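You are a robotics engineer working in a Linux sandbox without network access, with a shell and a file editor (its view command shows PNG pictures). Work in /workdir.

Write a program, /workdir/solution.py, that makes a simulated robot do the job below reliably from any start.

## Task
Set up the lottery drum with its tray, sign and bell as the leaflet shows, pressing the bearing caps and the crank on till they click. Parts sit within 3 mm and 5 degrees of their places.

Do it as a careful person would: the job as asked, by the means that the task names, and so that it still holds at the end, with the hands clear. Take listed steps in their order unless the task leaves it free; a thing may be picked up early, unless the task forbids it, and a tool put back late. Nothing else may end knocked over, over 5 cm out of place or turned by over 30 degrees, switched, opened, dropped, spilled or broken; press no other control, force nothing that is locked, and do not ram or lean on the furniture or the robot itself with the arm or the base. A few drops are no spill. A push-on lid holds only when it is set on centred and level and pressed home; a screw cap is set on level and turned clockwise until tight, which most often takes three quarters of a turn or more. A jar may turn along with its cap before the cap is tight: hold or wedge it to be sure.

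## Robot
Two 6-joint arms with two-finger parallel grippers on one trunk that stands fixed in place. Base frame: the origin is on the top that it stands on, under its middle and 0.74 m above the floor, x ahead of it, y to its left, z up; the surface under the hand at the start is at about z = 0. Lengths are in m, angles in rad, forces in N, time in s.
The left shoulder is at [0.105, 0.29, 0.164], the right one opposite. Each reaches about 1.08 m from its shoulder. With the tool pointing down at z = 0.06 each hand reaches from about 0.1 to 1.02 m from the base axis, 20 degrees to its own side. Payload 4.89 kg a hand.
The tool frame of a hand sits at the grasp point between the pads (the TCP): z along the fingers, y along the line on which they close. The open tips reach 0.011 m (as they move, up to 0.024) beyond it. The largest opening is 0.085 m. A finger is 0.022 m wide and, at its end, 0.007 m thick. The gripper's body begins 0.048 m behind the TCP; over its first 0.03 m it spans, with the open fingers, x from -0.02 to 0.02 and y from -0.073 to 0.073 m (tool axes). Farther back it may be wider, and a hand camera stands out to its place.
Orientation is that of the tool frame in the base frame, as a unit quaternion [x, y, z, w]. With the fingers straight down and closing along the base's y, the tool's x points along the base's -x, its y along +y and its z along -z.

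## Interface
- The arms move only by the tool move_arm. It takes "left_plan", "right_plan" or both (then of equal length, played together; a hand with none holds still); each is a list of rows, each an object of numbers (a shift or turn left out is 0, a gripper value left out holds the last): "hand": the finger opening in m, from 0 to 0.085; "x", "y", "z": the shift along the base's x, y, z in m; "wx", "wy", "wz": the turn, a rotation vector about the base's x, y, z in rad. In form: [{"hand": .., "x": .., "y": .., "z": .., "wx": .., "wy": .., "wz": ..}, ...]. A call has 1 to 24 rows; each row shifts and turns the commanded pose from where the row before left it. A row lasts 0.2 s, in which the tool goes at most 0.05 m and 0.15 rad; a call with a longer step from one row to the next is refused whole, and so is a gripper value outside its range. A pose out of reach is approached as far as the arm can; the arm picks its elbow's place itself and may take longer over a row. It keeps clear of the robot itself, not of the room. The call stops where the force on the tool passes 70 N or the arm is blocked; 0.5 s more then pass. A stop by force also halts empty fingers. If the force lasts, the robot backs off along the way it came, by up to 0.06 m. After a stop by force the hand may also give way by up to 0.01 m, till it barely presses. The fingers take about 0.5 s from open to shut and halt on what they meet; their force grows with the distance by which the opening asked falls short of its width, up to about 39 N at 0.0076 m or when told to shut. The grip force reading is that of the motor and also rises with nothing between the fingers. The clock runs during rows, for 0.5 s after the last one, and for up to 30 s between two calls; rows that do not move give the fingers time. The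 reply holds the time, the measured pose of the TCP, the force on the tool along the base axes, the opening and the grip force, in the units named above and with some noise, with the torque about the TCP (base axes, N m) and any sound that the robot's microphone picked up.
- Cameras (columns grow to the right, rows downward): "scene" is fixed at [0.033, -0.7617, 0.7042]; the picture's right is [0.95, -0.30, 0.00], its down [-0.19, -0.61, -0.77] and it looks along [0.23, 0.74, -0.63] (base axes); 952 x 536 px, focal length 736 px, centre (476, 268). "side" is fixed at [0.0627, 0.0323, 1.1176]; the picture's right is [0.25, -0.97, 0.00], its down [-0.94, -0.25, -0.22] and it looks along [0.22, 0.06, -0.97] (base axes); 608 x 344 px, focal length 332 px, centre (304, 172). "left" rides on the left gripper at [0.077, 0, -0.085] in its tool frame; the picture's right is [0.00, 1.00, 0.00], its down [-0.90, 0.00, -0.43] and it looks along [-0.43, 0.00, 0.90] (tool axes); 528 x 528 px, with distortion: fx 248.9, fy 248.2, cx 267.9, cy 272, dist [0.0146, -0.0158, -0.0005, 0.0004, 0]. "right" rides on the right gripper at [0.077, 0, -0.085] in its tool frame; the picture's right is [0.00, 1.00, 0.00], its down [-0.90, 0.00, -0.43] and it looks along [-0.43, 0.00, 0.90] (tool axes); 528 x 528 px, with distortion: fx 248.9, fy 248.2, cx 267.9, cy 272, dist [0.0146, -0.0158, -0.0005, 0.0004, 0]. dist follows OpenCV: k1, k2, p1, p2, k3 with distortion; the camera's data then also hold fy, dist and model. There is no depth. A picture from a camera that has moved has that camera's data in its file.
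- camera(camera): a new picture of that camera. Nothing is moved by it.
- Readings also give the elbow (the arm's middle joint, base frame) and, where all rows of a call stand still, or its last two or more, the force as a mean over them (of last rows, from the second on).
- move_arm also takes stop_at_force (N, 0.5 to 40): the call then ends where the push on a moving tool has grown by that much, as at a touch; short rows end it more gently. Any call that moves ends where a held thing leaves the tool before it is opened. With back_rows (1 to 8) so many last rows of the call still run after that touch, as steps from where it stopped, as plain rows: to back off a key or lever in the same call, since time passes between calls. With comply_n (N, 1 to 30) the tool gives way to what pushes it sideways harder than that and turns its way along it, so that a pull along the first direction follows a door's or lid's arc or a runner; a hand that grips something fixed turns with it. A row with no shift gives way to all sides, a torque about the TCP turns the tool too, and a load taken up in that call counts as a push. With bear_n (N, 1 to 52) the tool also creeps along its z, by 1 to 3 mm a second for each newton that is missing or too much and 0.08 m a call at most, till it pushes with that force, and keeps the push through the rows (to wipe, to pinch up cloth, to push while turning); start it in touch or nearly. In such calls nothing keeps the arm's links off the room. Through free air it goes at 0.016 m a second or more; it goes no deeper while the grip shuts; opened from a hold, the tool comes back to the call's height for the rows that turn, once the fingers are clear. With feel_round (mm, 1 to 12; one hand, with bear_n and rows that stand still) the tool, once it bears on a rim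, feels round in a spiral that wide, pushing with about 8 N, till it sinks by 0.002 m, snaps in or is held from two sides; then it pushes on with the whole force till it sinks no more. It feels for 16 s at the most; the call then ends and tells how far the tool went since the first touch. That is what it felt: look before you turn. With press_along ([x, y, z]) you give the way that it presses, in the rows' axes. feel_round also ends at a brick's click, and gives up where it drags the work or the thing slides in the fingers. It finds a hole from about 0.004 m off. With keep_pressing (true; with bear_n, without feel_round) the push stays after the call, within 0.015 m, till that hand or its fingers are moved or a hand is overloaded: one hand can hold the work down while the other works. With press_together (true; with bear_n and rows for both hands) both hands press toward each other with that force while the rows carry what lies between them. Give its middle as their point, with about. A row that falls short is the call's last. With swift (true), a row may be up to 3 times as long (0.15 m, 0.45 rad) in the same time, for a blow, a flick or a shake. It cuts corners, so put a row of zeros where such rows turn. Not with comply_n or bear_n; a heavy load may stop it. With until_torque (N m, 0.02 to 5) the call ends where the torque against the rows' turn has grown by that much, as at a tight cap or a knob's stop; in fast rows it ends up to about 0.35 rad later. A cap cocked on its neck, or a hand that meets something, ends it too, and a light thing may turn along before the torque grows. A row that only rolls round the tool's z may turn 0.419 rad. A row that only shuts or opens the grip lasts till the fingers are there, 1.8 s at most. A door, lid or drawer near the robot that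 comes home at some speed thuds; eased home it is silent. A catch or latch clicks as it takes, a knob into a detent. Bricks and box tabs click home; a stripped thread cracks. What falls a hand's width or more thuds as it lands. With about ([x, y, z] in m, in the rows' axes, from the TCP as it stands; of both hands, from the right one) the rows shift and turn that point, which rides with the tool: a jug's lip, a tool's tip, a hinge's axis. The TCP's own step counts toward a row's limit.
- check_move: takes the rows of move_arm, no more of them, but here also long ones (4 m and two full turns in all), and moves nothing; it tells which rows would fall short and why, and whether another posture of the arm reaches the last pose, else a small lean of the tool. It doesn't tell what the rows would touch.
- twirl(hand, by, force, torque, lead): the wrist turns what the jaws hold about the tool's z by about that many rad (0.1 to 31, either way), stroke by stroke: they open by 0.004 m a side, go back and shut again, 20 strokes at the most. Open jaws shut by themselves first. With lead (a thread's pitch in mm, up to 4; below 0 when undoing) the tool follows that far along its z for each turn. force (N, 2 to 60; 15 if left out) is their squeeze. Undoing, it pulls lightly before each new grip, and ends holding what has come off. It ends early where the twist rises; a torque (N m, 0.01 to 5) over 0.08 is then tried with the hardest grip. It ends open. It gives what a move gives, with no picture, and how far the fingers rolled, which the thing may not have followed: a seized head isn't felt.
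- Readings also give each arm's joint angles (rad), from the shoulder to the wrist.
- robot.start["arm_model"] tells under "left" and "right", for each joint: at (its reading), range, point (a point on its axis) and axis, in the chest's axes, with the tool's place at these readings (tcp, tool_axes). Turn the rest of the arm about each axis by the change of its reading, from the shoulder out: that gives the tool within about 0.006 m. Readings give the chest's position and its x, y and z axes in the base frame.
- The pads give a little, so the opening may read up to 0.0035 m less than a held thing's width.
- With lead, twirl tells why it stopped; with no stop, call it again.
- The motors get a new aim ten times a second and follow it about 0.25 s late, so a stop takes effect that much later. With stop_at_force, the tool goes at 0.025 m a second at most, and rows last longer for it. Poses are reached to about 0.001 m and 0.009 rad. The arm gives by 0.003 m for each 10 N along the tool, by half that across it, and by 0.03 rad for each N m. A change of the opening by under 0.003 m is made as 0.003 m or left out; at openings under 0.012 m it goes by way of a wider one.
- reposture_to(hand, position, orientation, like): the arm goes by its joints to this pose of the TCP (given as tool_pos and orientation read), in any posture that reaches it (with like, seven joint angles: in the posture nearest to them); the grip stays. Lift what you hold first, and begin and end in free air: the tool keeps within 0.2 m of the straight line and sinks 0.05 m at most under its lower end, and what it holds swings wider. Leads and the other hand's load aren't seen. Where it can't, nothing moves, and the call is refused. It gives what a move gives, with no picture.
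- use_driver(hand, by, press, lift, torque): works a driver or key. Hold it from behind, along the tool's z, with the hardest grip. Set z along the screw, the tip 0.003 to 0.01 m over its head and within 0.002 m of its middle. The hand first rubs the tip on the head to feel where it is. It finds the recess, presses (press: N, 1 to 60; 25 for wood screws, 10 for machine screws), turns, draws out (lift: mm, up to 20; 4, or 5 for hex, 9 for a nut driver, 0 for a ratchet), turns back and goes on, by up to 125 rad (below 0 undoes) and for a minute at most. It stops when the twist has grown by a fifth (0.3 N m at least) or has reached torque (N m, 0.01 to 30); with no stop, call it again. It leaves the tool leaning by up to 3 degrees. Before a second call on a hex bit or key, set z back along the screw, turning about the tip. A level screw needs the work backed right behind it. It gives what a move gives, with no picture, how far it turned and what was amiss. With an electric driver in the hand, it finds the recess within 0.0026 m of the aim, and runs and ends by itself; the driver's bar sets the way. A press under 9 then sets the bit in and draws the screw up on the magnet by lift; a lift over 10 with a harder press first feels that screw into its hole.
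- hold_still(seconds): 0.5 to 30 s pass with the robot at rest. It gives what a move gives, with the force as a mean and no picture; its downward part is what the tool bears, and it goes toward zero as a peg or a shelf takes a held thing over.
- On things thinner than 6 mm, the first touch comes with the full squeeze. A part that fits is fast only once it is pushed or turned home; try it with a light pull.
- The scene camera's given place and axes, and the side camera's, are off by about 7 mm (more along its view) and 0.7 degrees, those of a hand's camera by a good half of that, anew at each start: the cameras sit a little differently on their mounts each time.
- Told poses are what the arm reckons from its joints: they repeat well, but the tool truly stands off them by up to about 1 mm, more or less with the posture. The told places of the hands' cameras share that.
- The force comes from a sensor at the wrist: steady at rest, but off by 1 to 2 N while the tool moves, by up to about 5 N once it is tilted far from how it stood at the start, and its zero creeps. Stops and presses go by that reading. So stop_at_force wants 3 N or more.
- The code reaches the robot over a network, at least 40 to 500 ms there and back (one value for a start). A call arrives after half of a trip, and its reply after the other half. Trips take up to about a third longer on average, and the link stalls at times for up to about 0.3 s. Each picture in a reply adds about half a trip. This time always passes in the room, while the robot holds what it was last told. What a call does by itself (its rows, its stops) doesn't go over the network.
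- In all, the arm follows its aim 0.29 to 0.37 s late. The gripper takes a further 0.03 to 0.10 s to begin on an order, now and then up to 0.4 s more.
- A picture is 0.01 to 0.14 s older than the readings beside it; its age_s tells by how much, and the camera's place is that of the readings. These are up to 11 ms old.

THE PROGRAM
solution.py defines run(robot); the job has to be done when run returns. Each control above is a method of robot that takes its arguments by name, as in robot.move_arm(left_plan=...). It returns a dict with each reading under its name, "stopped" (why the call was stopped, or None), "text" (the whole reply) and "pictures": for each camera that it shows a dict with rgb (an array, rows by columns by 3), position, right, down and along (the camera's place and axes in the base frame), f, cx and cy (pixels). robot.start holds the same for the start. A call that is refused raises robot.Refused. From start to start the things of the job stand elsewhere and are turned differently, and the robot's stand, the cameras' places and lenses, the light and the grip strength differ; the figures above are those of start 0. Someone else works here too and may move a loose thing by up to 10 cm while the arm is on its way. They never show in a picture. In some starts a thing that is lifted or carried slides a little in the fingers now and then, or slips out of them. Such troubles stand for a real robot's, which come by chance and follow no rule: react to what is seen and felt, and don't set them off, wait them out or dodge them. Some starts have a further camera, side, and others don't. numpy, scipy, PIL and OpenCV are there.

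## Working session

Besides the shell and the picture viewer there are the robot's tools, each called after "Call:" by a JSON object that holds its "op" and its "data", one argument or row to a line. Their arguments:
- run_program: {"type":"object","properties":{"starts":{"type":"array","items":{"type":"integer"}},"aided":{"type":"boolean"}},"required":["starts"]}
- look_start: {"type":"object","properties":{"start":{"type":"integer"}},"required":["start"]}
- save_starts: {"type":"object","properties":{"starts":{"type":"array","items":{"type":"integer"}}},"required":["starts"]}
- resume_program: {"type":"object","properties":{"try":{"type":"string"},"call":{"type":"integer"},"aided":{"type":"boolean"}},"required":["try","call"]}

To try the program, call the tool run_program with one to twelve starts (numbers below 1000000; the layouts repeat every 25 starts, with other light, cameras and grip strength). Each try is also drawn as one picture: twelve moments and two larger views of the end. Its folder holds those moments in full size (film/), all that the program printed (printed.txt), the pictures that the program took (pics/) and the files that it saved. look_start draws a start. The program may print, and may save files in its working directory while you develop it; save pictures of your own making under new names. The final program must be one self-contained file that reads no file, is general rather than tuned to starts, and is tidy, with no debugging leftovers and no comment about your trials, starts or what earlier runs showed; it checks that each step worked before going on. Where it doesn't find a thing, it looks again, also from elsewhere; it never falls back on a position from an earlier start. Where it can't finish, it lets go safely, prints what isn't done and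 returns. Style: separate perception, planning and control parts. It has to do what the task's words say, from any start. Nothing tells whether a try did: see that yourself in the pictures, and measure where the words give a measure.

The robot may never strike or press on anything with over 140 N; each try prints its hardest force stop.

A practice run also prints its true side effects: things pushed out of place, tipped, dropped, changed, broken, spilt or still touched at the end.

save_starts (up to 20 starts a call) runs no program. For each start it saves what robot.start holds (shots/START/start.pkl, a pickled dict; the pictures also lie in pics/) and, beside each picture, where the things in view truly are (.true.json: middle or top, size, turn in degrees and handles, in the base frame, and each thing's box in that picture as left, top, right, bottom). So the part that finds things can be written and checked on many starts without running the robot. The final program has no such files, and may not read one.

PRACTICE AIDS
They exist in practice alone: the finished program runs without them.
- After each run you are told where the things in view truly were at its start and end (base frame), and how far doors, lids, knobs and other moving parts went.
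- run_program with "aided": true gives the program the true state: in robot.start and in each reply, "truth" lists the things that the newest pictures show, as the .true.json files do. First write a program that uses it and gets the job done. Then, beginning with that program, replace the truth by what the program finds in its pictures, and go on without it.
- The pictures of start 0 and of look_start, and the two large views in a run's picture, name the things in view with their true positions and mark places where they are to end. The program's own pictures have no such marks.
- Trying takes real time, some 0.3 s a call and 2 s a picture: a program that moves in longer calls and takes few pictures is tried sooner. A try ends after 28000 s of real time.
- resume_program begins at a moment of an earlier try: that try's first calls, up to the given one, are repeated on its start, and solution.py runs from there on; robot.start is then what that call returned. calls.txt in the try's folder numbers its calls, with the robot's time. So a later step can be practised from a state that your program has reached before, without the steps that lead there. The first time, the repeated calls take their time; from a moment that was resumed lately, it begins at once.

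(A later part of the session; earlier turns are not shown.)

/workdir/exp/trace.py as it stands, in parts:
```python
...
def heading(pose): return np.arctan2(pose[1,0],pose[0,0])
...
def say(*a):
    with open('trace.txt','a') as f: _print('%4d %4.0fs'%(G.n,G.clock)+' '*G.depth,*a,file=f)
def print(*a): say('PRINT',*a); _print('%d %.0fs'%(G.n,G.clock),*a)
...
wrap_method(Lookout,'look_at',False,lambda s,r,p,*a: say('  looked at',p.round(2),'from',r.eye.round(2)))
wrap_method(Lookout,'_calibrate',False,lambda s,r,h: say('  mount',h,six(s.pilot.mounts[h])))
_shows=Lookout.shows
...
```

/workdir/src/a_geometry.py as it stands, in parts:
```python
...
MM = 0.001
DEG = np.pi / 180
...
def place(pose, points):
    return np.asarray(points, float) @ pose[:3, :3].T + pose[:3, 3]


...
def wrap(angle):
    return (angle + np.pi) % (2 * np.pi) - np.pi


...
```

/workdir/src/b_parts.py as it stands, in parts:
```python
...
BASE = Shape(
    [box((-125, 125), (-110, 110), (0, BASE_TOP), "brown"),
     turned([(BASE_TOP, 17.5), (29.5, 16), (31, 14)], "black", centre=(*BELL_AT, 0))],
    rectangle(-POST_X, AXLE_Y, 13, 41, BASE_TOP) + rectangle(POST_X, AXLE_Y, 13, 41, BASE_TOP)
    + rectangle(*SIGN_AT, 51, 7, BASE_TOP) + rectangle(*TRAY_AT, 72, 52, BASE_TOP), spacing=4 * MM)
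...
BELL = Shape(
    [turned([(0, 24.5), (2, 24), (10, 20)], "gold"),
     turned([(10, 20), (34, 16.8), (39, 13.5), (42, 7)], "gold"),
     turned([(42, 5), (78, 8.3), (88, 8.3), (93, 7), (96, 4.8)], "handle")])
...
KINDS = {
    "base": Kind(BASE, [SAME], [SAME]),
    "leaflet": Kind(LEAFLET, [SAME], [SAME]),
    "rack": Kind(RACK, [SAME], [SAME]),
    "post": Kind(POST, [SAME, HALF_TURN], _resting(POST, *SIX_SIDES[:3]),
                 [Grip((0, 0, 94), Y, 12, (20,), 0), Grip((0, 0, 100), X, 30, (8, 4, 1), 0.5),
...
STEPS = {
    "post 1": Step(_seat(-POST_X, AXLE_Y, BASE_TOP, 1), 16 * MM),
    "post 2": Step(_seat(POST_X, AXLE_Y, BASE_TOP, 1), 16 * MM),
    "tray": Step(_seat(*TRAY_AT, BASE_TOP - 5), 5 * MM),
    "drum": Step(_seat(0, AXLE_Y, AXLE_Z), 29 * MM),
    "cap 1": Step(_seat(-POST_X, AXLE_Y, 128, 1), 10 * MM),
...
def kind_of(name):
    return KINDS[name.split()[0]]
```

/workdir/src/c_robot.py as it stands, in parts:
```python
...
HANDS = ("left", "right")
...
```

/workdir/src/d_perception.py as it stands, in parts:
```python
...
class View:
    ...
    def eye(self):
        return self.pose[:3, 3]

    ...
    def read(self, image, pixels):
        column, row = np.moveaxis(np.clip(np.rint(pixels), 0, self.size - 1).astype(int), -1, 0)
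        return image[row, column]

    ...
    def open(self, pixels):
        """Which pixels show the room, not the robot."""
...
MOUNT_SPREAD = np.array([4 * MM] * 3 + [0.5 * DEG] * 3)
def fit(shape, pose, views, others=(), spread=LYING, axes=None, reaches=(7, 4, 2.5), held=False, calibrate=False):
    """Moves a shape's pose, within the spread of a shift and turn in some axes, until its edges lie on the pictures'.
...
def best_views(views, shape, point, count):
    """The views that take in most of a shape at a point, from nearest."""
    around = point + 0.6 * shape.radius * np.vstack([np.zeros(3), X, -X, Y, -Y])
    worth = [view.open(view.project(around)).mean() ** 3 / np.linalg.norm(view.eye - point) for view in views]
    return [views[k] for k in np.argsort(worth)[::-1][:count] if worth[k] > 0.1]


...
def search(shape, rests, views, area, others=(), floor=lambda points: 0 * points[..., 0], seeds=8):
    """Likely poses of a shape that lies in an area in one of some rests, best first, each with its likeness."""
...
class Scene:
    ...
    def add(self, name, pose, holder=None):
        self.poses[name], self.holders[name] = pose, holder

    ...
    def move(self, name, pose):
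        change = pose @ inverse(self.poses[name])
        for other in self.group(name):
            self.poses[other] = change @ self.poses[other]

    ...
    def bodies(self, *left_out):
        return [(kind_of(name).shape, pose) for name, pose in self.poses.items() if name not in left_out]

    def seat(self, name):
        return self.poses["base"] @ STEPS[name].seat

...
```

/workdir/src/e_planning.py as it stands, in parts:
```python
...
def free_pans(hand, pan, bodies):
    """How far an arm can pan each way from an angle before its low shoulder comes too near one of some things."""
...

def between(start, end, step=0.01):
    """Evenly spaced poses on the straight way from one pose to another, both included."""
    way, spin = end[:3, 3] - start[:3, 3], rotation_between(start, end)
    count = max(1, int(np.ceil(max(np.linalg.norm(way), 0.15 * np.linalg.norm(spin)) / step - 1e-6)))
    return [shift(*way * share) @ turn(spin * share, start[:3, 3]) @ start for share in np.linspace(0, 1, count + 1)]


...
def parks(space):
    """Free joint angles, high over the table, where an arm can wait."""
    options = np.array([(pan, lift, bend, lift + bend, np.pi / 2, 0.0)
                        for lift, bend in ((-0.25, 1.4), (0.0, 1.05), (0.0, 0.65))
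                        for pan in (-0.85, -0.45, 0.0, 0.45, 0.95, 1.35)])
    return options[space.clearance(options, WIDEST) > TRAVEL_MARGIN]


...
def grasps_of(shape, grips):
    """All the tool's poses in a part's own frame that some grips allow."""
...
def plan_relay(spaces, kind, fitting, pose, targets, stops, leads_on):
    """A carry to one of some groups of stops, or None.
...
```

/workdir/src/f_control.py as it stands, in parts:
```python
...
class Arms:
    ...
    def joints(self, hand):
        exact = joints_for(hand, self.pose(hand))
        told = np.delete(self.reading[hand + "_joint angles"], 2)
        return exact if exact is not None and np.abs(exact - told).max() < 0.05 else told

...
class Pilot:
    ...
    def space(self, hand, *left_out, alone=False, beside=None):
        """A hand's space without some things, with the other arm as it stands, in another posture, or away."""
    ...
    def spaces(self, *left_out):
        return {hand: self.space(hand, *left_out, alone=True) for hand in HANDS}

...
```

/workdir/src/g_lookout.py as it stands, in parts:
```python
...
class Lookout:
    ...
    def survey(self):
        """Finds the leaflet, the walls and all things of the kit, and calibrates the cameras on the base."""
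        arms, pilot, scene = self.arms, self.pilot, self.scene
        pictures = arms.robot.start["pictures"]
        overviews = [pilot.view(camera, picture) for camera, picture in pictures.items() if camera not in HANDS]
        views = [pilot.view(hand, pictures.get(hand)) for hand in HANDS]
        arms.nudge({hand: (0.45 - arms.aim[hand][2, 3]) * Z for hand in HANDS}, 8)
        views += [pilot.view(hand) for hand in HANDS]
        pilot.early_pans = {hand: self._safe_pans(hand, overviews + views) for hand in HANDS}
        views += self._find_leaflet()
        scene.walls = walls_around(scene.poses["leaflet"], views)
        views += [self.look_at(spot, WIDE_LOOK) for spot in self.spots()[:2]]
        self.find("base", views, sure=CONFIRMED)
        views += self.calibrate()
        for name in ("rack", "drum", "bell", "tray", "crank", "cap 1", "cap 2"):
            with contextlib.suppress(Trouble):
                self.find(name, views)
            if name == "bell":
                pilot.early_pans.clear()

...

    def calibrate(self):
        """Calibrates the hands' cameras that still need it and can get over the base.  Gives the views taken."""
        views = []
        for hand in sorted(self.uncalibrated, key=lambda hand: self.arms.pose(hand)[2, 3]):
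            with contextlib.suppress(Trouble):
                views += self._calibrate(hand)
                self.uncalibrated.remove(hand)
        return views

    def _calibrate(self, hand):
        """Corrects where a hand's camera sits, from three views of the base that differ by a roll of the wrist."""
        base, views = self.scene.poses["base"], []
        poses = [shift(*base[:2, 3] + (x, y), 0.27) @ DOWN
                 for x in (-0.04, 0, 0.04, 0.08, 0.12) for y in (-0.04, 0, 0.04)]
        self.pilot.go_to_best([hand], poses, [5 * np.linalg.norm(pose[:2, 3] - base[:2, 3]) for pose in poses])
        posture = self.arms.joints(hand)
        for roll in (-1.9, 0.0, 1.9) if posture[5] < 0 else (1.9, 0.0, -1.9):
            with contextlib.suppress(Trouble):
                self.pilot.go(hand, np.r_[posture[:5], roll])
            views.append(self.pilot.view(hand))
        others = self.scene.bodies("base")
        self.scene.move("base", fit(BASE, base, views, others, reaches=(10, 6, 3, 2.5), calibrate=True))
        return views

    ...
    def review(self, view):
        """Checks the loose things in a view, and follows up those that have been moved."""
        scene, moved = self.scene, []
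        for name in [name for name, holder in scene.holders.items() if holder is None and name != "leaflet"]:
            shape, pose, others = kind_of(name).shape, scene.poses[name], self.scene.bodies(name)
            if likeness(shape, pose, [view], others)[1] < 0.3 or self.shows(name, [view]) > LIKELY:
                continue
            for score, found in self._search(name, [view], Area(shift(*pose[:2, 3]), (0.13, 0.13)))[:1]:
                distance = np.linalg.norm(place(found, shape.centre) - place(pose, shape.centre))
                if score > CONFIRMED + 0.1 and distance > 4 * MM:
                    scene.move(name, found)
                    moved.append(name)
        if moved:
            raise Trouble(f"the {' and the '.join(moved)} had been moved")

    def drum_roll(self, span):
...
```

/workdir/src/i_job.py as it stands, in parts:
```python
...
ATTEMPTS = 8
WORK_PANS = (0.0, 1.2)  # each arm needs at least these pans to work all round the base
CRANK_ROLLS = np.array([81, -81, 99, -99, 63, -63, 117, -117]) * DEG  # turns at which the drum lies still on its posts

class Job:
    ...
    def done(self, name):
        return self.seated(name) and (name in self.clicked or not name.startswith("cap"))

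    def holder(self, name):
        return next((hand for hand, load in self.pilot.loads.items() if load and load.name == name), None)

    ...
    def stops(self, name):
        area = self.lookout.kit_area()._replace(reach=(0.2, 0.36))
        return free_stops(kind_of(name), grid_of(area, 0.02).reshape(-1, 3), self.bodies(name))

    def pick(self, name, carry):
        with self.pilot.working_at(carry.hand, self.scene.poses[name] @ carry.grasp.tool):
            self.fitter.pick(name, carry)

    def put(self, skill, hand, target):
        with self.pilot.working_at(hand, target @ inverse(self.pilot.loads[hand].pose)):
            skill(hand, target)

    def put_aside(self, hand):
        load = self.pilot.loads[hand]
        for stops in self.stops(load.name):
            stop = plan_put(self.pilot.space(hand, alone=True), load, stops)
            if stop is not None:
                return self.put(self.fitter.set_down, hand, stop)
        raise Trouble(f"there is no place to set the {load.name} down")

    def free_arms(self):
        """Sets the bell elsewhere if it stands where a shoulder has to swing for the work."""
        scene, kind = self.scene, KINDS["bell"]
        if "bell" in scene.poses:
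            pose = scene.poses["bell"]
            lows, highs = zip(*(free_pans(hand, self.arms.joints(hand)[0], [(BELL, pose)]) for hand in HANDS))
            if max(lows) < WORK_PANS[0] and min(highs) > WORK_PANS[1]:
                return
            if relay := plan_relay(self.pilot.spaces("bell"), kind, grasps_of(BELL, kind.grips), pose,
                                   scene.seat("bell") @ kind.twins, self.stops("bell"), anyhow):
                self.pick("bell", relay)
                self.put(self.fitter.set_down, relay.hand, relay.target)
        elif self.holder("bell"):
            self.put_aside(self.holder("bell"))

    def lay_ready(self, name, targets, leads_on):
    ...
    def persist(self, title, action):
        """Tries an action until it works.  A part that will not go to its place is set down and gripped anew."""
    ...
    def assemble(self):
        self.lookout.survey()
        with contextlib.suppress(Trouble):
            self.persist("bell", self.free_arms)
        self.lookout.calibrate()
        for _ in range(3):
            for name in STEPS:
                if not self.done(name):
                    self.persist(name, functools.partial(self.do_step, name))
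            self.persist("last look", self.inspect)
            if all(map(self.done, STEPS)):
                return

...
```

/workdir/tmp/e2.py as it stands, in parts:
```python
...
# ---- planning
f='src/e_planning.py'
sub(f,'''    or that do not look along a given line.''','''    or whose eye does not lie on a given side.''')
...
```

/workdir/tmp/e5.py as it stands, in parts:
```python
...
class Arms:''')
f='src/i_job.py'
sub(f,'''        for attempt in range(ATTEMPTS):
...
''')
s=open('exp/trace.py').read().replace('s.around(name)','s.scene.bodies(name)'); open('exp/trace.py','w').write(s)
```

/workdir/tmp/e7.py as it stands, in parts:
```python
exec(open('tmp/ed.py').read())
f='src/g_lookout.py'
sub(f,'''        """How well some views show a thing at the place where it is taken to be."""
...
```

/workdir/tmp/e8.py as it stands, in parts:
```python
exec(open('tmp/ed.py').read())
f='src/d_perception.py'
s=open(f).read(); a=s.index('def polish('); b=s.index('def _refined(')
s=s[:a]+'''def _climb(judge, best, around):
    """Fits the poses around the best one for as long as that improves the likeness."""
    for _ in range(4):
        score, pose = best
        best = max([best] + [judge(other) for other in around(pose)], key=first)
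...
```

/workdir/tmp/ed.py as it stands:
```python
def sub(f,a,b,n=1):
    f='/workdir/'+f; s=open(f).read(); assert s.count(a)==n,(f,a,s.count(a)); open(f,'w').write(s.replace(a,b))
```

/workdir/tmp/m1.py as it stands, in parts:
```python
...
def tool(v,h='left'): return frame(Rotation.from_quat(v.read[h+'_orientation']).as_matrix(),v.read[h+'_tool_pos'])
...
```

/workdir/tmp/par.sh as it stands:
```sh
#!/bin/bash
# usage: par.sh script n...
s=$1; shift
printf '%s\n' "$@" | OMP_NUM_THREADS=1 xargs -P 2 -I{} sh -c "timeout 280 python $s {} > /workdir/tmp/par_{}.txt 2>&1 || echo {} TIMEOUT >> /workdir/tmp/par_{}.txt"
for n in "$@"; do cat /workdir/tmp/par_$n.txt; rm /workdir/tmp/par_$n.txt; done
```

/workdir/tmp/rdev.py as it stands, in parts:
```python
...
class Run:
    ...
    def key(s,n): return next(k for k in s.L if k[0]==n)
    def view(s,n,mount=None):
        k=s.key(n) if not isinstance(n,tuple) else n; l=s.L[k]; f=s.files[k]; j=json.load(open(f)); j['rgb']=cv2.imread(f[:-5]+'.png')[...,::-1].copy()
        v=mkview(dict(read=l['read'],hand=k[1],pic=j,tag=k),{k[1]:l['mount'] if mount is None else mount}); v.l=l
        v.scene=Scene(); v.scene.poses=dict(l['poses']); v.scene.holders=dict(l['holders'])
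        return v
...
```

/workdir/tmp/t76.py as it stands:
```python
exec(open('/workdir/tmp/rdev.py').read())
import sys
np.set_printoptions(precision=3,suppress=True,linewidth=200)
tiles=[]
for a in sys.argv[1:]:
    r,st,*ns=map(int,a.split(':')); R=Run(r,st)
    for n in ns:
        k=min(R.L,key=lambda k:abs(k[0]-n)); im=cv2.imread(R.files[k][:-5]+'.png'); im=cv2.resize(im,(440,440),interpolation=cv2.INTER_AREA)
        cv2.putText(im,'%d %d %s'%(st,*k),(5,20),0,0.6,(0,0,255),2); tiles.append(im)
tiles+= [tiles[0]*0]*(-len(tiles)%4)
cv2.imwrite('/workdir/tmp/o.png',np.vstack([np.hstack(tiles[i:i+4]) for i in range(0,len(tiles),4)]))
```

```bash
cd /workdir && cat > tmp/e1.py <<'E'
exec(open('tmp/ed.py').read())
sub('src/e_planning.py','''    options = np.array([(pan, lift, bend, lift + bend, np.pi / 2, 0.0)
                        for lift, bend in ((-0.25, 1.4), (0.0, 1.05), (0.0, 0.65))
                        for pan in (-0.85, -0.45, 0.0, 0.45, 0.95, 1.35)])
''','''    pans = np.unique(np.clip((-1.2, -0.85, -0.45, 0.0, 0.45, 0.95, 1.35), space.pans[0] + 0.03, space.pans[1] - 0.03))
    options = np.array([(pan, lift, bend, lift + bend, np.pi / 2, 0.0)
                        for lift, bend in ((-0.25, 1.4), (0.0, 1.05), (0.0, 0.65)) for pan in pans])
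''')
sub('src/i_job.py','''        with contextlib.suppress(Trouble):
            self.persist("bell", self.free_arms)
        self.lookout.calibrate()
''','')
sub('src/i_job.py','''        scene, kind = self.scene, KINDS["bell"]
        if "bell" in scene.poses:
            pose = scene.poses["bell"]
            lows, highs = zip(*(free_pans(hand, self.arms.joints(hand)[0], [(BELL, pose)]) for hand in HANDS))
            if max(lows) < WORK_PANS[0] and min(highs) > WORK_PANS[1]:
                return
            if relay := plan_relay(self.pilot.spaces("bell"), kind, grasps_of(BELL, kind.grips), pose,
                                   scene.seat("bell") @ kind.twins, self.stops("bell"), anyhow):
                self.pick("bell", relay)
                self.put(self.fitter.set_down, relay.hand, relay.target)
        elif self.holder("bell"):
            self.put_aside(self.holder("bell"))
''','''        kind, pose = KINDS["bell"], self.scene.poses.get("bell")
        if self.holder("bell"):
            self.put_aside(self.holder("bell"))
        elif pose is not None and any(cramps(hand, self.arms.joints(hand)[0], [(BELL, pose)]) for hand in HANDS):
            if relay := plan_relay(self.pilot.spaces("bell"), kind, grasps_of(BELL, kind.grips), pose,
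                                   list(self.scene.seat("bell") @ kind.twins), self.stops("bell"), anyhow):
                self.pick("bell", relay)
                self.put(self.fitter.set_down, relay.hand, relay.target)
''')
sub('src/i_job.py','''WORK_PANS = (0.0, 1.2)  # each arm needs at least these pans to work all round the base
''','')
sub('src/i_job.py','''                if not self.done(name):
                    self.persist(name,''','''                if not self.done(name):
                    with contextlib.suppress(Trouble):
                        self.persist("bell", self.free_arms)
                    self.lookout.calibrate()
                    self.persist(name,''')
sub('src/e_planning.py','''def between(start, end''','''def cramps(hand, pan, bodies):
    """Whether some things keep an arm from the pans that it needs for working all round the base."""
    low, high = free_pans(hand, pan, bodies)
    return low > 0.0 or high < 1.2


def between(start, end''')
E
python tmp/e1.py && tmp/par.sh tmp/t52.py 21 71
```

```text
== 21
21 OK sim 754 cpu 91 bell:l/13/30-30°/2.4 post 1:l/12/0-0°/0.6 post 2:l/12/0-0°/0.2 tray:r/50/0-0°/1.4 drum:r/54/0-0°/0.6 cap 1:r/19/30-30°/2.5 cap 1:r/37/15-15°/1.8 cap 2:l/37/15-15°/1.4 drag[2 2] roll -81 np np crank:l/22/0-9°/1.6 roll 0 sign:r/6/0-0°/0.4 bell:r/16/0-0°/0.4 roll 0
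== 71
71 OK sim 753 cpu 80 bell:l/13/30-30°/2.4 post 1:l/12/0-0°/0.6 post 2:l/12/0-0°/0.2 tray:r/50/0-0°/1.4 drum:r/54/0-0°/0.6 cap 1:r/19/30-30°/2.5 cap 1:r/37/15-15°/1.8 cap 2:l/37/15-15°/1.4 drag[2 2] roll -81 crank:l/22/0-9°/1.6 roll 0 sign:l/6/0-0°/0.1 bell:r/16/0-0°/0.4 roll 0
```

```bash
cd /workdir && cat > tmp/t123.py <<'E'
exec(open('/workdir/tmp/rdev.py').read())
import re,sys
np.set_printoptions(precision=2,suppress=True,linewidth=200)
A=[]
for d in sorted(glob.glob('/workdir/runs/02[24]_*')+glob.glob('/workdir/runs/030_*')):
    r,st=map(int,re.findall(r'(\d+)_start(\d+)',d)[0])
    try: R=Run(r,st)
    except Exception: continue
    tr=open(d+'/trace.txt').read(); out=[]
    for h in HANDS:
        n=int(re.search(r'(\d+) +\d+s +mount '+h,tr)[1]); ks=[k for k in R.L if k[1]==h and k[0]<=n]
        res=[]
        for use in (ks[-3:],ks):
            mount=np.eye(4); V=[R.view(k,mount) for k in use]; sc=V[-1].scene; base=sc.poses['base']
            if len(V)>3: V=best_views(V[:-3],BASE,base[:3,3],3)+V[-3:]
            P=fit(BASE,base,V,sc.bodies('base'),reaches=(10,6,3,2.5),calibrate=True)
            t=[t for t in V[-1].l['truth'] if t['name']=='lottery drum base'][0]
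            res.append(wrap(t['yaw']*DEG-heading(P))/DEG)
        out.append(res+[len(V)])
    A.append(out); print(r,st,t['yaw'],np.array(out).T.tolist().__len__() and np.array(out).T.ravel(),flush=True)
A=np.array(A); print('diff rms',np.sqrt(np.mean((A[:,0,:2]-A[:,1,:2])**2,0)),'rms',np.sqrt(np.mean(A[...,:2]**2,(0,1))))
E
timeout 560 python tmp/t123.py
```

```text
22 100 -82.0 [-0.35 -0.2  -0.07  0.07  5.    6.  ]
22 101 87.0 [-0.09 -0.1  -0.46 -0.21  4.    6.  ]
22 102 -91.0 [-0.42 -0.38 -0.51 -0.57  5.    6.  ]
22 103 176.0 [-0.    0.54  0.49  0.39  4.    6.  ]
22 104 -77.0 [-0.35 -0.08 -0.14 -0.03  4.    6.  ]
22 105 -97.0 [-0.83 -0.64 -0.51 -0.39  6.    6.  ]
22 106 -168.0 [ 0.1  -0.05  0.27  0.15  4.    6.  ]
22 107 -82.0 [ 0.12 -0.02  0.01 -0.03  5.    6.  ]
22 108 -159.0 [-0.51 -0.08 -0.51 -0.22  3.    6.  ]
22 109 73.0 [-0.   -0.07  0.14  0.08  4.    5.  ]
22 110 -13.0 [ 0.2   0.65 -0.07 -0.07  4.    6.  ]
22 111 -179.0 [0.46 0.1  0.41 0.45 4.   6.  ]
24 150 -82.0 [ 0.19 -0.14 -0.01 -0.09  5.    6.  ]
24 151 87.0 [-0.43  0.15 -0.27 -0.23  5.    6.  ]
24 152 -91.0 [-0.62 -0.26 -0.44 -0.5   4.    6.  ]
24 153 176.0 [0.11 0.63 0.42 0.47 4.   6.  ]
24 154 -77.0 [ 0.07  0.1  -0.28 -0.17  4.    6.  ]
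24 155 -97.0 [-0.76 -0.26 -0.53 -0.56  6.    6.  ]
24 156 -168.0 [0.24 0.11 0.07 0.17 4.   6.  ]
24 157 -82.0 [ 0.03  0.01  0.03 -0.04  3.    6.  ]
24 158 -159.0 [-0.22 -0.48 -0.23 -0.31  4.    6.  ]
24 159 73.0 [0.08 0.31 0.06 0.13 4.   5.  ]
24 160 -13.0 [-0.12 -0.18 -0.01 -0.11  4.    6.  ]
24 161 -179.0 [0.68 0.61 0.49 0.35 4.   6.  ]
30 13 -70.0 [-0.33 -0.32 -0.31 -0.3   4.    6.  ]
30 14 75.0 [0.04 0.59 0.34 0.29 5.   6.  ]
30 15 -159.0 [-0.55 -0.58 -0.17 -0.3   5.    6.  ]
30 17 -112.0 [0.14 0.21 0.14 0.06 4.   6.  ]
diff rms [0.3  0.11] rms [0.36 0.31]
```

```bash
cd /workdir && cat > tmp/t124.py <<'E'
exec(open('/workdir/tmp/rdev.py').read())
import re,sys
np.set_printoptions(precision=2,suppress=True,linewidth=200)
A=[];Y_=[]
for d in sorted(glob.glob('/workdir/runs/024_*')+glob.glob('/workdir/runs/030_*')):
    r,st=map(int,re.findall(r'(\d+)_start(\d+)',d)[0]); R=Run(r,st)
    tr=open(d+'/trace.txt').read(); M={}
    for h in HANDS:
        n=int(re.search(r'(\d+) +\d+s +mount '+h,tr)[1]); ks=[k for k in R.L if k[1]==h and k[0]<=n]; M[h]=[]
        for use,sz in ((ks[-3:],4),(ks,4),(ks,7)):
            MOUNT_SPREAD[2]=sz*MM
            mount=np.eye(4); V=[R.view(k,mount) for k in use]; sc=V[-1].scene; base=sc.poses['base']
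            if len(V)>3: V=best_views(V[:-3],BASE,base[:3,3],3)+V[-3:]
            fit(BASE,base,V,sc.bodies('base'),reaches=(10,6,3,2.5),calibrate=True); M[h].append(mount)
    B=[]
    for n in map(int,re.findall(r'(\d+) +\d+s +measured base',tr)):
        try: k=R.key(n)
        except StopIteration: continue
        if not R.L[k]['loads'][k[1]] or R.L[k]['loads'][k[1]][0]=='crank': continue
        ks=[q for q in R.L if q[1]==k[1] and q[0]<=n][-2:]; V=[R.view(q) for q in ks]; sc=V[-1].scene
        for v in V:
            l=v.l['loads'][k[1]]; v.loads=[(kind_of(l[0]).shape,v.tool@l[1])]
        t=[t for t in V[-1].l['truth'] if t['name']=='lottery drum base']
        if not t: continue
        t=t[0]; e=[]
        for m in M[k[1]]:
            for v in V: v.mount=m
            P=fit(BASE,sc.poses['base'],V,sc.bodies('base')); s=place(P,STEPS[l[0]].seat[:3,3])
            e.append([*(P[:2,3]-t['centre'][:2])*1000,wrap(t['yaw']*DEG-heading(P))/DEG,*s[:2]*1000])
        B.append(e)
    B=np.array(B); A+=list(B); Y_.append(B[:,:,2].std(0)); print(r,st,'xy',np.sqrt((B[...,:2]**2).sum(2).mean(0)),'yaw sd',Y_[-1],'seat diff',np.linalg.norm(B[:,1:,3:]-B[:,:1,3:],axis=2).max(0),flush=True)
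A=np.array(A); print(np.sqrt((A[...,:2]**2).sum(2).mean(0)),np.mean(Y_,0))
E
timeout 570 python tmp/t124.py
```

```text
24 150 xy [0.59 0.5  0.5 ] yaw sd [0.17 0.04 0.04] seat diff [0.29 0.29]
24 151 xy [0.87 1.01 1.01] yaw sd [0.18 0.04 0.04] seat diff [0.37 0.37]
24 152 xy [0.46 0.4  0.4 ] yaw sd [0.19 0.04 0.04] seat diff [0.2 0.2]
24 153 xy [0.42 0.44 0.44] yaw sd [0.19 0.05 0.05] seat diff [0.2  0.19]
24 154 xy [0.94 1.08 1.07] yaw sd [0.02 0.07 0.07] seat diff [0.54 0.53]
24 155 xy [1.04 1.02 1.03] yaw sd [0.23 0.04 0.04] seat diff [0.47 0.47]
24 156 xy [0.69 0.63 0.63] yaw sd [0.07 0.05 0.04] seat diff [0.32 0.28]
24 157 xy [0.83 0.81 0.81] yaw sd [0.03 0.04 0.04] seat diff [0.35 0.34]
24 158 xy [1.3  1.3  1.29] yaw sd [0.1  0.04 0.04] seat diff [0.52 0.52]
24 159 xy [1.21 1.31 1.31] yaw sd [0.11 0.05 0.05] seat diff [0.46 0.46]
24 160 xy [0.73 0.66 0.66] yaw sd [0.04 0.06 0.06] seat diff [0.29 0.3 ]
24 161 xy [0.72 0.59 0.59] yaw sd [0.04 0.08 0.08] seat diff [0.21 0.21]
30 13 xy [0.69 0.76 0.75] yaw sd [0.02 0.02 0.02] seat diff [0.24 0.23]
30 14 xy [1.35 1.18 1.19] yaw sd [0.29 0.07 0.07] seat diff [0.9  0.89]
30 15 xy [1.19 0.97 0.97] yaw sd [0.02 0.04 0.04] seat diff [0.83 0.83]
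30 17 xy [0.74 0.66 0.65] yaw sd [0.04 0.04 0.05] seat diff [0.45 0.45]
[0.91 0.89 0.88] [0.11 0.05 0.05]
```

```bash
cd /workdir && sed -n '150,193p;226,272p' runs/030_start14/trace.txt | grep -v "looked at" | cut -c1-170; cat > tmp/e1.py <<'E'
exec(open('tmp/ed.py').read())
sub('src/i_job.py','''                    with contextlib.suppress(Trouble):
                        self.persist("bell", self.free_arms)
''','''                    self.persist("bell", self.free_arms)
''')
sub('src/g_lookout.py','views += self.calibrate()','views += self.calibrate(views)')
sub('src/g_lookout.py','''    def calibrate(self):''','''    def calibrate(self, earlier=()):''')
sub('src/g_lookout.py','''                views += self._calibrate(hand)
''','''                views += self._calibrate(hand, [view for view in earlier if view.mount is self.pilot.mounts[hand]])
''')
sub('src/g_lookout.py','''    def _calibrate(self, hand):
        """Corrects where a hand's camera sits, from three views of the base that differ by a roll of the wrist."""''','''    def _calibrate(self, hand, earlier):
        """Corrects where a hand's camera sits, from its earlier views of the base and three with the wrist rolled."""''')
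sub('src/g_lookout.py','''        others = self.scene.bodies("base")
        self.scene.move("base", fit(BASE, base, views, others, reaches=(10, 6, 3, 2.5), calibrate=True))
''','''        earlier, others = best_views(earlier, BASE, base[:3, 3], 3), self.scene.bodies("base")
        self.scene.move("base", fit(BASE, base, earlier + views, others, reaches=(10, 6, 3, 2.5), calibrate=True))
''')
sub('exp/trace.py',"lambda s,r,h: say('  mount'","lambda s,r,h,e: say('  mount'")
E
python tmp/e1.py; python tmp/t76.py 30:14:315:427:506:521
```

```text
 409  719s == checkpoint before cap 1 cpu 86 pics 48
 409  719s   plan_relay right w19/39 slant 0 cost 0.82 2.6s
 411  726s pick cap 1 right w19/39 slant 0 cost 0.82
 417  738s    measured cap 1 [ 0.9  0.5  0.  -0.   0.   0.3] [0.93 1.  ]
 423  746s    between fingers 0.79
 428  754s set_down right [ 0.12  0.15 -0.  ] -135deg
 431  758s    slid [-0.  0.  0.] w 18.7 truth-model (array([-0.1, -0. ,  0.4]), 0) 0.1s
 434  767s    slid [-0.  0.  0.] w 18.7 truth-model (array([0.3, 0.1, 0.5]), 0) 0.3s
 436  772s    > {'stop_at_force': 4} stopped: stopped in row 11 (right hand): force [-1.4  0.3  1.5]
 438  776s find cap 1
 443  781s    search cap 1 1 0.93[0.12 0.15 0.  ] 45deg 0.89[0.12 0.15 0.02] -135deg 0.79[0.1  0.14 0.02] 9deg 0.77[0.12 0.16 0.02] -1deg
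 443  781s  _closer cap 1 [0.12 0.15 0.  ] 45deg
 455  806s     search cap 1 3 0.94[ 0.12  0.15 -0.  ] 45deg 0.90[0.12 0.15 0.02] -135deg 0.69[0.11 0.16 0.01] 45deg 0.65[0.12 0.15 0.01] -135deg
 455  806s     way up 1.00 -> 1.00
 455  806s    closer 0.94 [ 0.12  0.15 -0.  ] 45deg
 457  820s pick cap 1 right w37/57 slant 15 cost 1.72
 463  830s    measured cap 1 [ 0.1 -0.1  0.   0.  -0.   0. ] [0.98 1.  ]
 469  837s    between fingers 0.91
 472  842s seat right [ 0.25 -0.09  0.13] 164deg
 476  849s    slid [-0.  0.  0.] w 36.7 truth-model (array([ 0.2,  1. , -1.5]), 1) 0.2s
 478  853s    slid [-0.  0.  0.] w 36.7 truth-model (array([-0.3,  0.7, -1.7]), 0) 0.3s
 478  853s    measured base [ 0.   0.9 -0.   0.  -0.   0.2] [0.83 0.45]
 478  853s    truth base [-0.3 -0.1 16. ] yaw 0.5 tilt 0 [0.0, 0.031]
 484  862s     peck [-0. -0.] -> 11.7 [0.6 0.2] F [0.1 1.  1.7]
 489  870s     peck [ 1. -0.] -> 11.5 [1.2 0.6] F [0.7 1.6 1.6]
 494  879s     peck [0.5 0.9] -> 11.5 [1.  1.1] F [0.8 0.3 1.6]
 499  889s     peck [-0.5  0.9] -> 2.8 [0. 0.] F [0.7 0.8 2.2]
 501  892s press_cap cap 1
 505  899s    > {'stop_at_force': 5} stopped: stopped in row 16 (right hand): force [-1.3 -0.5  2.4]
 506  901s    > {'bear_n': 16.0}  [-1.  -1.1 16.2]
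 507  903s    > {'bear_n': 25.0} heard: snap [-2.6 -2.2 24.1]
 508  905s == checkpoint before cap 2 cpu 109 pics 62
 508  905s pick cap 2 right w37/57 slant 45 cost 3.17
 514  918s    measured cap 2 [-0.7 -0.   4.9 -0.   4.  -0. ] [0.71 1.  ]
 520  926s    between fingers 0.70
 523  931s seat right [ 0.27 -0.01  0.13] -16deg
 527  939s    slid [-6.4  0.   6.4] w 37.6 truth-model (array([-0. ,  1. ,  0.6]), 90) 0.2s
 529  942s    slid [-7.4  0.   7.4] w 37.6 truth-model (array([0.9, 1.3, 2.8]), 90) 0.3s
 529  942s    measured base [-0.7 -0.9 -0.   0.  -0.   0. ] [0.86 0.27]
 529  942s    truth base [ 0.5  0.7 16. ] yaw 0.5 tilt 0 [0.0, 0.031]
 691 1215s   ! _slide_in: it did not go into its seat
 691 1215s  ! seat: it did not go into its seat
 691 1215s PRINT cap 2: it did not go into its seat.
 692 1216s set_down right [ 0.26  0.21 -0.  ] -45deg
 695 1219s    slid [-8.1  0.   8.1] w 37.2 truth-model (array([1.3, 1.3, 2.8]), 90) 0.1s
 698 1228s    slid [-7.8  0.   7.8] w 37.2 truth-model (array([0.8, 0.5, 2.9]), 90) 0.3s
 700 1233s    > {'stop_at_force': 4} stopped: stopped in row 13 (right hand): force [-2.   0.6  2.9]
 702 1236s find base
 705 1240s    search base 1 0.76[ 0.29 -0.06  0.  ] 74deg 0.24[ 0.29 -0.07  0.  ] -106deg 0.22[ 0.3  -0.05  0.  ] 88deg 0.16[ 0.4  -0.05 -0.  ] -44deg
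 705 1240s  _closer base [ 0.29 -0.06  0.  ] 74deg
 711 1247s     search base 2 0.72[ 0.29 -0.06  0.  ] 74deg 0.20[ 0.29 -0.06  0.  ] -106deg 0.15[ 0.23 -0.04 -0.  ] -133deg 0.13[ 0.3 -0.1 -0. ] 106deg
 711 1247s    closer 0.72 [ 0.29 -0.06  0.  ] 74deg
 711 1247s find cap 2
 714 1257s    search cap 2 1 0.93[0.25 0.2  0.01] 134deg 0.92[0.27 0.22 0.01] -46deg 0.81[ 0.26  0.21 -0.  ] 132deg 0.77[0.26 0.21 0.02] 132deg
 714 1257s  _closer cap 2 [0.25 0.2  0.01] 134deg
 730 1283s     search cap 2 3 0.86[0.25 0.2  0.01] 135deg 0.86[0.27 0.22 0.01] -45deg 0.81[ 0.26  0.21 -0.  ] 135deg 0.78[0.26 0.21 0.02] 135deg
 734 1303s     way up -0.00 -> -0.00
 734 1303s    closer 0.86 [0.25 0.2  0.01] 135deg
 734 1303s   plan_relay left w37/57 slant 60 cost 3.13 3.0s
 737 1314s pick cap 2 left w37/57 slant 60 cost 3.13
 743 1326s    measured cap 2 [ 0.1  0.  -1.1 -0.   0.9 -0. ] [0.76 1.  ]
 747 1332s    between fingers 0.54
 750 1337s set_down left [ 0.26  0.21 -0.  ] -135deg
 754 1344s    slid [0. 0. 0.] w 37.2 truth-model (array([ 1.4,  0.2, -0.2]), 0) 0.1s
 757 1354s    slid [0. 0. 0.] w 37.2 truth-model (array([ 0.3,  0.1, -0.3]), 0) 0.3s
 759 1359s    > {'stop_at_force': 4} stopped: stopped in row 11 (left hand): force [ 3.  -2.9  0.1]
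 761 1362s find cap 2
 766 1368s    search cap 2 1 0.94[0.26 0.21 0.  ] 46deg 0.80[0.39 0.28 0.03] 176deg 0.79[0.26 0.21 0.02] 121deg 0.79[0.26 0.21 0.02] 133deg
 766 1368s  _closer cap 2 [0.26 0.21 0.  ] 46deg
 778 1389s     search cap 2 3 0.84[0.26 0.21 0.  ] 45deg 0.80[0.26 0.21 0.02] 45deg 0.68[0.25 0.22 0.01] 46deg 0.67[0.27 0.2  0.01] -134deg
 778 1389s     way up 1.00 -> 1.00
 778 1389s    closer 0.84 [0.26 0.21 0.  ] 45deg
 778 1389s pick cap 2 left w37/57 slant 15 cost 1.50
 784 1413s    measured cap 2 [ 0.7 -0.2 -0.  -0.  -0.  -0.3] [0.85 1.  ]
 790 1421s    between fingers 0.94
```

View /workdir/tmp/o.png

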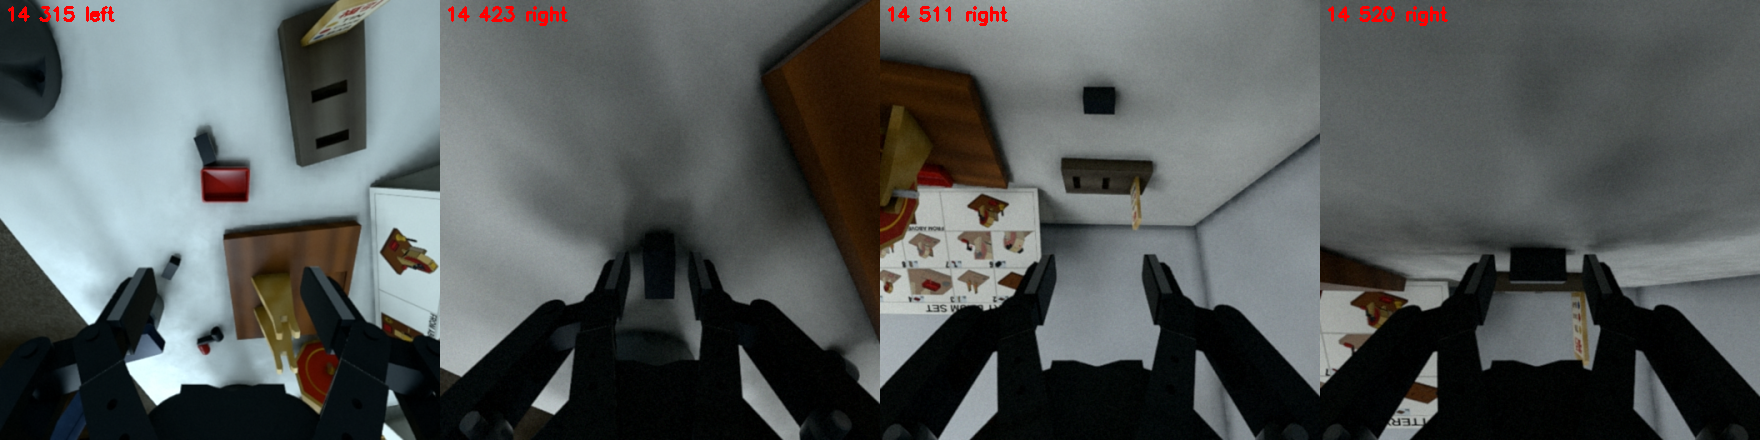

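```bash
cd /workdir && cat > tmp/e1.py <<'E'
exec(open('tmp/ed.py').read())
sub('src/g_lookout.py','''                    moved.append(name)
''','''                    moved.append(name)
                    if found[2, :3] @ pose[2, :3] < 0.9:
                        scene.doubtful.add(name)
''')
E
python tmp/e1.py; tmp/par.sh tmp/t52.py 0 1 2 3 4 5 6 7 8 9 11 12 13 14 15 16 18 19 20 22 23 | cut -c1-330
```

```text
== 0
Traceback (most recent call last):
  File "/workdir/tmp/t52.py", line 33, in <module>
    try: dry(n)
         ~~~^^^
  File "<string>", line 94, in dry
  File "i_job", line 183, in assemble
  File "g_lookout", line 48, in survey
  File "g_lookout", line 82, in calibrate
AttributeError: 'V' object has no attribute 'mount'
0 TIMEOUT
== 1
Traceback (most recent call last):
  File "/workdir/tmp/t52.py", line 33, in <module>
    try: dry(n)
         ~~~^^^
  File "<string>", line 94, in dry
  File "i_job", line 183, in assemble
  File "g_lookout", line 48, in survey
  File "g_lookout", line 82, in calibrate
AttributeError: 'V' object has no attribute 'mount'
1 TIMEOUT
== 2
Traceback (most recent call last):
  File "/workdir/tmp/t52.py", line 33, in <module>
    try: dry(n)
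         ~~~^^^
  File "<string>", line 94, in dry
  File "i_job", line 183, in assemble
  File "g_lookout", line 48, in survey
  File "g_lookout", line 82, in calibrate
AttributeError: 'V' object has no attribute 'mount'
2 TIMEOUT
== 3
Traceback (most recent call last):
  File "/workdir/tmp/t52.py", line 33, in <module>
    try: dry(n)
         ~~~^^^
  File "<string>", line 94, in dry
  File "i_job", line 183, in assemble
  File "g_lookout", line 48, in survey
  File "g_lookout", line 82, in calibrate
AttributeError: 'V' object has no attribute 'mount'
3 TIMEOUT
== 4
Traceback (most recent call last):
  File "/workdir/tmp/t52.py", line 33, in <module>
    try: dry(n)
         ~~~^^^
  File "<string>", line 94, in dry
  File "i_job", line 183, in assemble
  File "g_lookout", line 48, in survey
  File "g_lookout", line 82, in calibrate
AttributeError: 'V' object has no attribute 'mount'
4 TIMEOUT
== 5
Traceback (most recent call last):
  File "/workdir/tmp/t52.py", line 33, in <module>
    try: dry(n)
         ~~~^^^
  File "<string>", line 94, in dry
  File "i_job", line 183, in assemble
  File "g_lookout", line 48, in survey
  File "g_lookout", line 82, in calibrate
AttributeError: 'V' object has no attribute 'mount'
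5 TIMEOUT
== 6
Traceback (most recent call last):
  File "/workdir/tmp/t52.py", line 33, in <module>
    try: dry(n)
         ~~~^^^
  File "<string>", line 94, in dry
  File "i_job", line 183, in assemble
  File "g_lookout", line 48, in survey
  File "g_lookout", line 82, in calibrate
AttributeError: 'V' object has no attribute 'mount'
6 TIMEOUT
== 7
Traceback (most recent call last):
  File "/workdir/tmp/t52.py", line 33, in <module>
    try: dry(n)
         ~~~^^^
  File "<string>", line 94, in dry
  File "i_job", line 183, in assemble
  File "g_lookout", line 48, in survey
  File "g_lookout", line 82, in calibrate
AttributeError: 'V' object has no attribute 'mount'
7 TIMEOUT
== 8
Traceback (most recent call last):
  File "/workdir/tmp/t52.py", line 33, in <module>
    try: dry(n)
         ~~~^^^
  File "<string>", line 94, in dry
  File "i_job", line 183, in assemble
  File "g_lookout", line 48, in survey
  File "g_lookout", line 82, in calibrate
AttributeError: 'V' object has no attribute 'mount'
8 TIMEOUT
== 9
Traceback (most recent call last):
  File "/workdir/tmp/t52.py", line 33, in <module>
    try: dry(n)
         ~~~^^^
  File "<string>", line 94, in dry
  File "i_job", line 183, in assemble
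  File "g_lookout", line 48, in survey
  File "g_lookout", line 82, in calibrate
AttributeError: 'V' object has no attribute 'mount'
9 TIMEOUT
== 11
Traceback (most recent call last):
  File "/workdir/tmp/t52.py", line 33, in <module>
    try: dry(n)
         ~~~^^^
  File "<string>", line 94, in dry
  File "i_job", line 183, in assemble
  File "g_lookout", line 48, in survey
  File "g_lookout", line 82, in calibrate
AttributeError: 'V' object has no attribute 'mount'
11 TIMEOUT
== 12
Traceback (most recent call last):
  File "/workdir/tmp/t52.py", line 33, in <module>
    try: dry(n)
         ~~~^^^
  File "<string>", line 94, in dry
  File "i_job", line 183, in assemble
  File "g_lookout", line 48, in survey
  File "g_lookout", line 82, in calibrate
AttributeError: 'V' object has no attribute 'mount'
12 TIMEOUT
== 13
Traceback (most recent call last):
  File "/workdir/tmp/t52.py", line 33, in <module>
    try: dry(n)
         ~~~^^^
  File "<string>", line 94, in dry
  File "i_job", line 183, in assemble
  File "g_lookout", line 48, in survey
  File "g_lookout", line 82, in calibrate
AttributeError: 'V' object has no attribute 'mount'
13 TIMEOUT
== 14
Traceback (most recent call last):
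  File "/workdir/tmp/t52.py", line 33, in <module>
    try: dry(n)
         ~~~^^^
  File "<string>", line 94, in dry
  File "i_job", line 183, in assemble
  File "g_lookout", line 48, in survey
  File "g_lookout", line 82, in calibrate
AttributeError: 'V' object has no attribute 'mount'
14 TIMEOUT
== 15
Traceback (most recent call last):
  File "/workdir/tmp/t52.py", line 33, in <module>
    try: dry(n)
         ~~~^^^
  File "<string>", line 94, in dry
  File "i_job", line 183, in assemble
  File "g_lookout", line 48, in survey
  File "g_lookout", line 82, in calibrate
AttributeError: 'V' object has no attribute 'mount'
15 TIMEOUT
== 16
Traceback (most recent call last):
  File "/workdir/tmp/t52.py", line 33, in <module>
    try: dry(n)
         ~~~^^^
  File "<string>", line 94, in dry
  File "i_job", line 183, in assemble
  File "g_lookout", line 48, in survey
  File "g_lookout", line 82, in calibrate
AttributeError: 'V' object has no attribute 'mount'
16 TIMEOUT
== 18
Traceback (most recent call last):
  File "/workdir/tmp/t52.py", line 33, in <module>
    try: dry(n)
         ~~~^^^
  File "<string>", line 94, in dry
  File "i_job", line 183, in assemble
  File "g_lookout", line 48, in survey
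  File "g_lookout", line 82, in calibrate
AttributeError: 'V' object has no attribute 'mount'
18 TIMEOUT
== 19
Traceback (most recent call last):
  File "/workdir/tmp/t52.py", line 33, in <module>
    try: dry(n)
         ~~~^^^
  File "<string>", line 94, in dry
  File "i_job", line 183, in assemble
  File "g_lookout", line 48, in survey
  File "g_lookout", line 82, in calibrate
AttributeError: 'V' object has no attribute 'mount'
19 TIMEOUT
== 20
Traceback (most recent call last):
  File "/workdir/tmp/t52.py", line 33, in <module>
    try: dry(n)
         ~~~^^^
  File "<string>", line 94, in dry
  File "i_job", line 183, in assemble
  File "g_lookout", line 48, in survey
  File "g_lookout", line 82, in calibrate
AttributeError: 'V' object has no attribute 'mount'
20 TIMEOUT
== 22
Traceback (most recent call last):
  File "/workdir/tmp/t52.py", line 33, in <module>
    try: dry(n)
         ~~~^^^
  File "<string>", line 94, in dry
  File "i_job", line 183, in assemble
  File "g_lookout", line 48, in survey
  File "g_lookout", line 82, in calibrate
AttributeError: 'V' object has no attribute 'mount'
22 TIMEOUT
== 23
Traceback (most recent call last):
  File "/workdir/tmp/t52.py", line 33, in <module>
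    try: dry(n)
         ~~~^^^
  File "<string>", line 94, in dry
  File "i_job", line 183, in assemble
  File "g_lookout", line 48, in survey
  File "g_lookout", line 82, in calibrate
AttributeError: 'V' object has no attribute 'mount'
23 TIMEOUT
```

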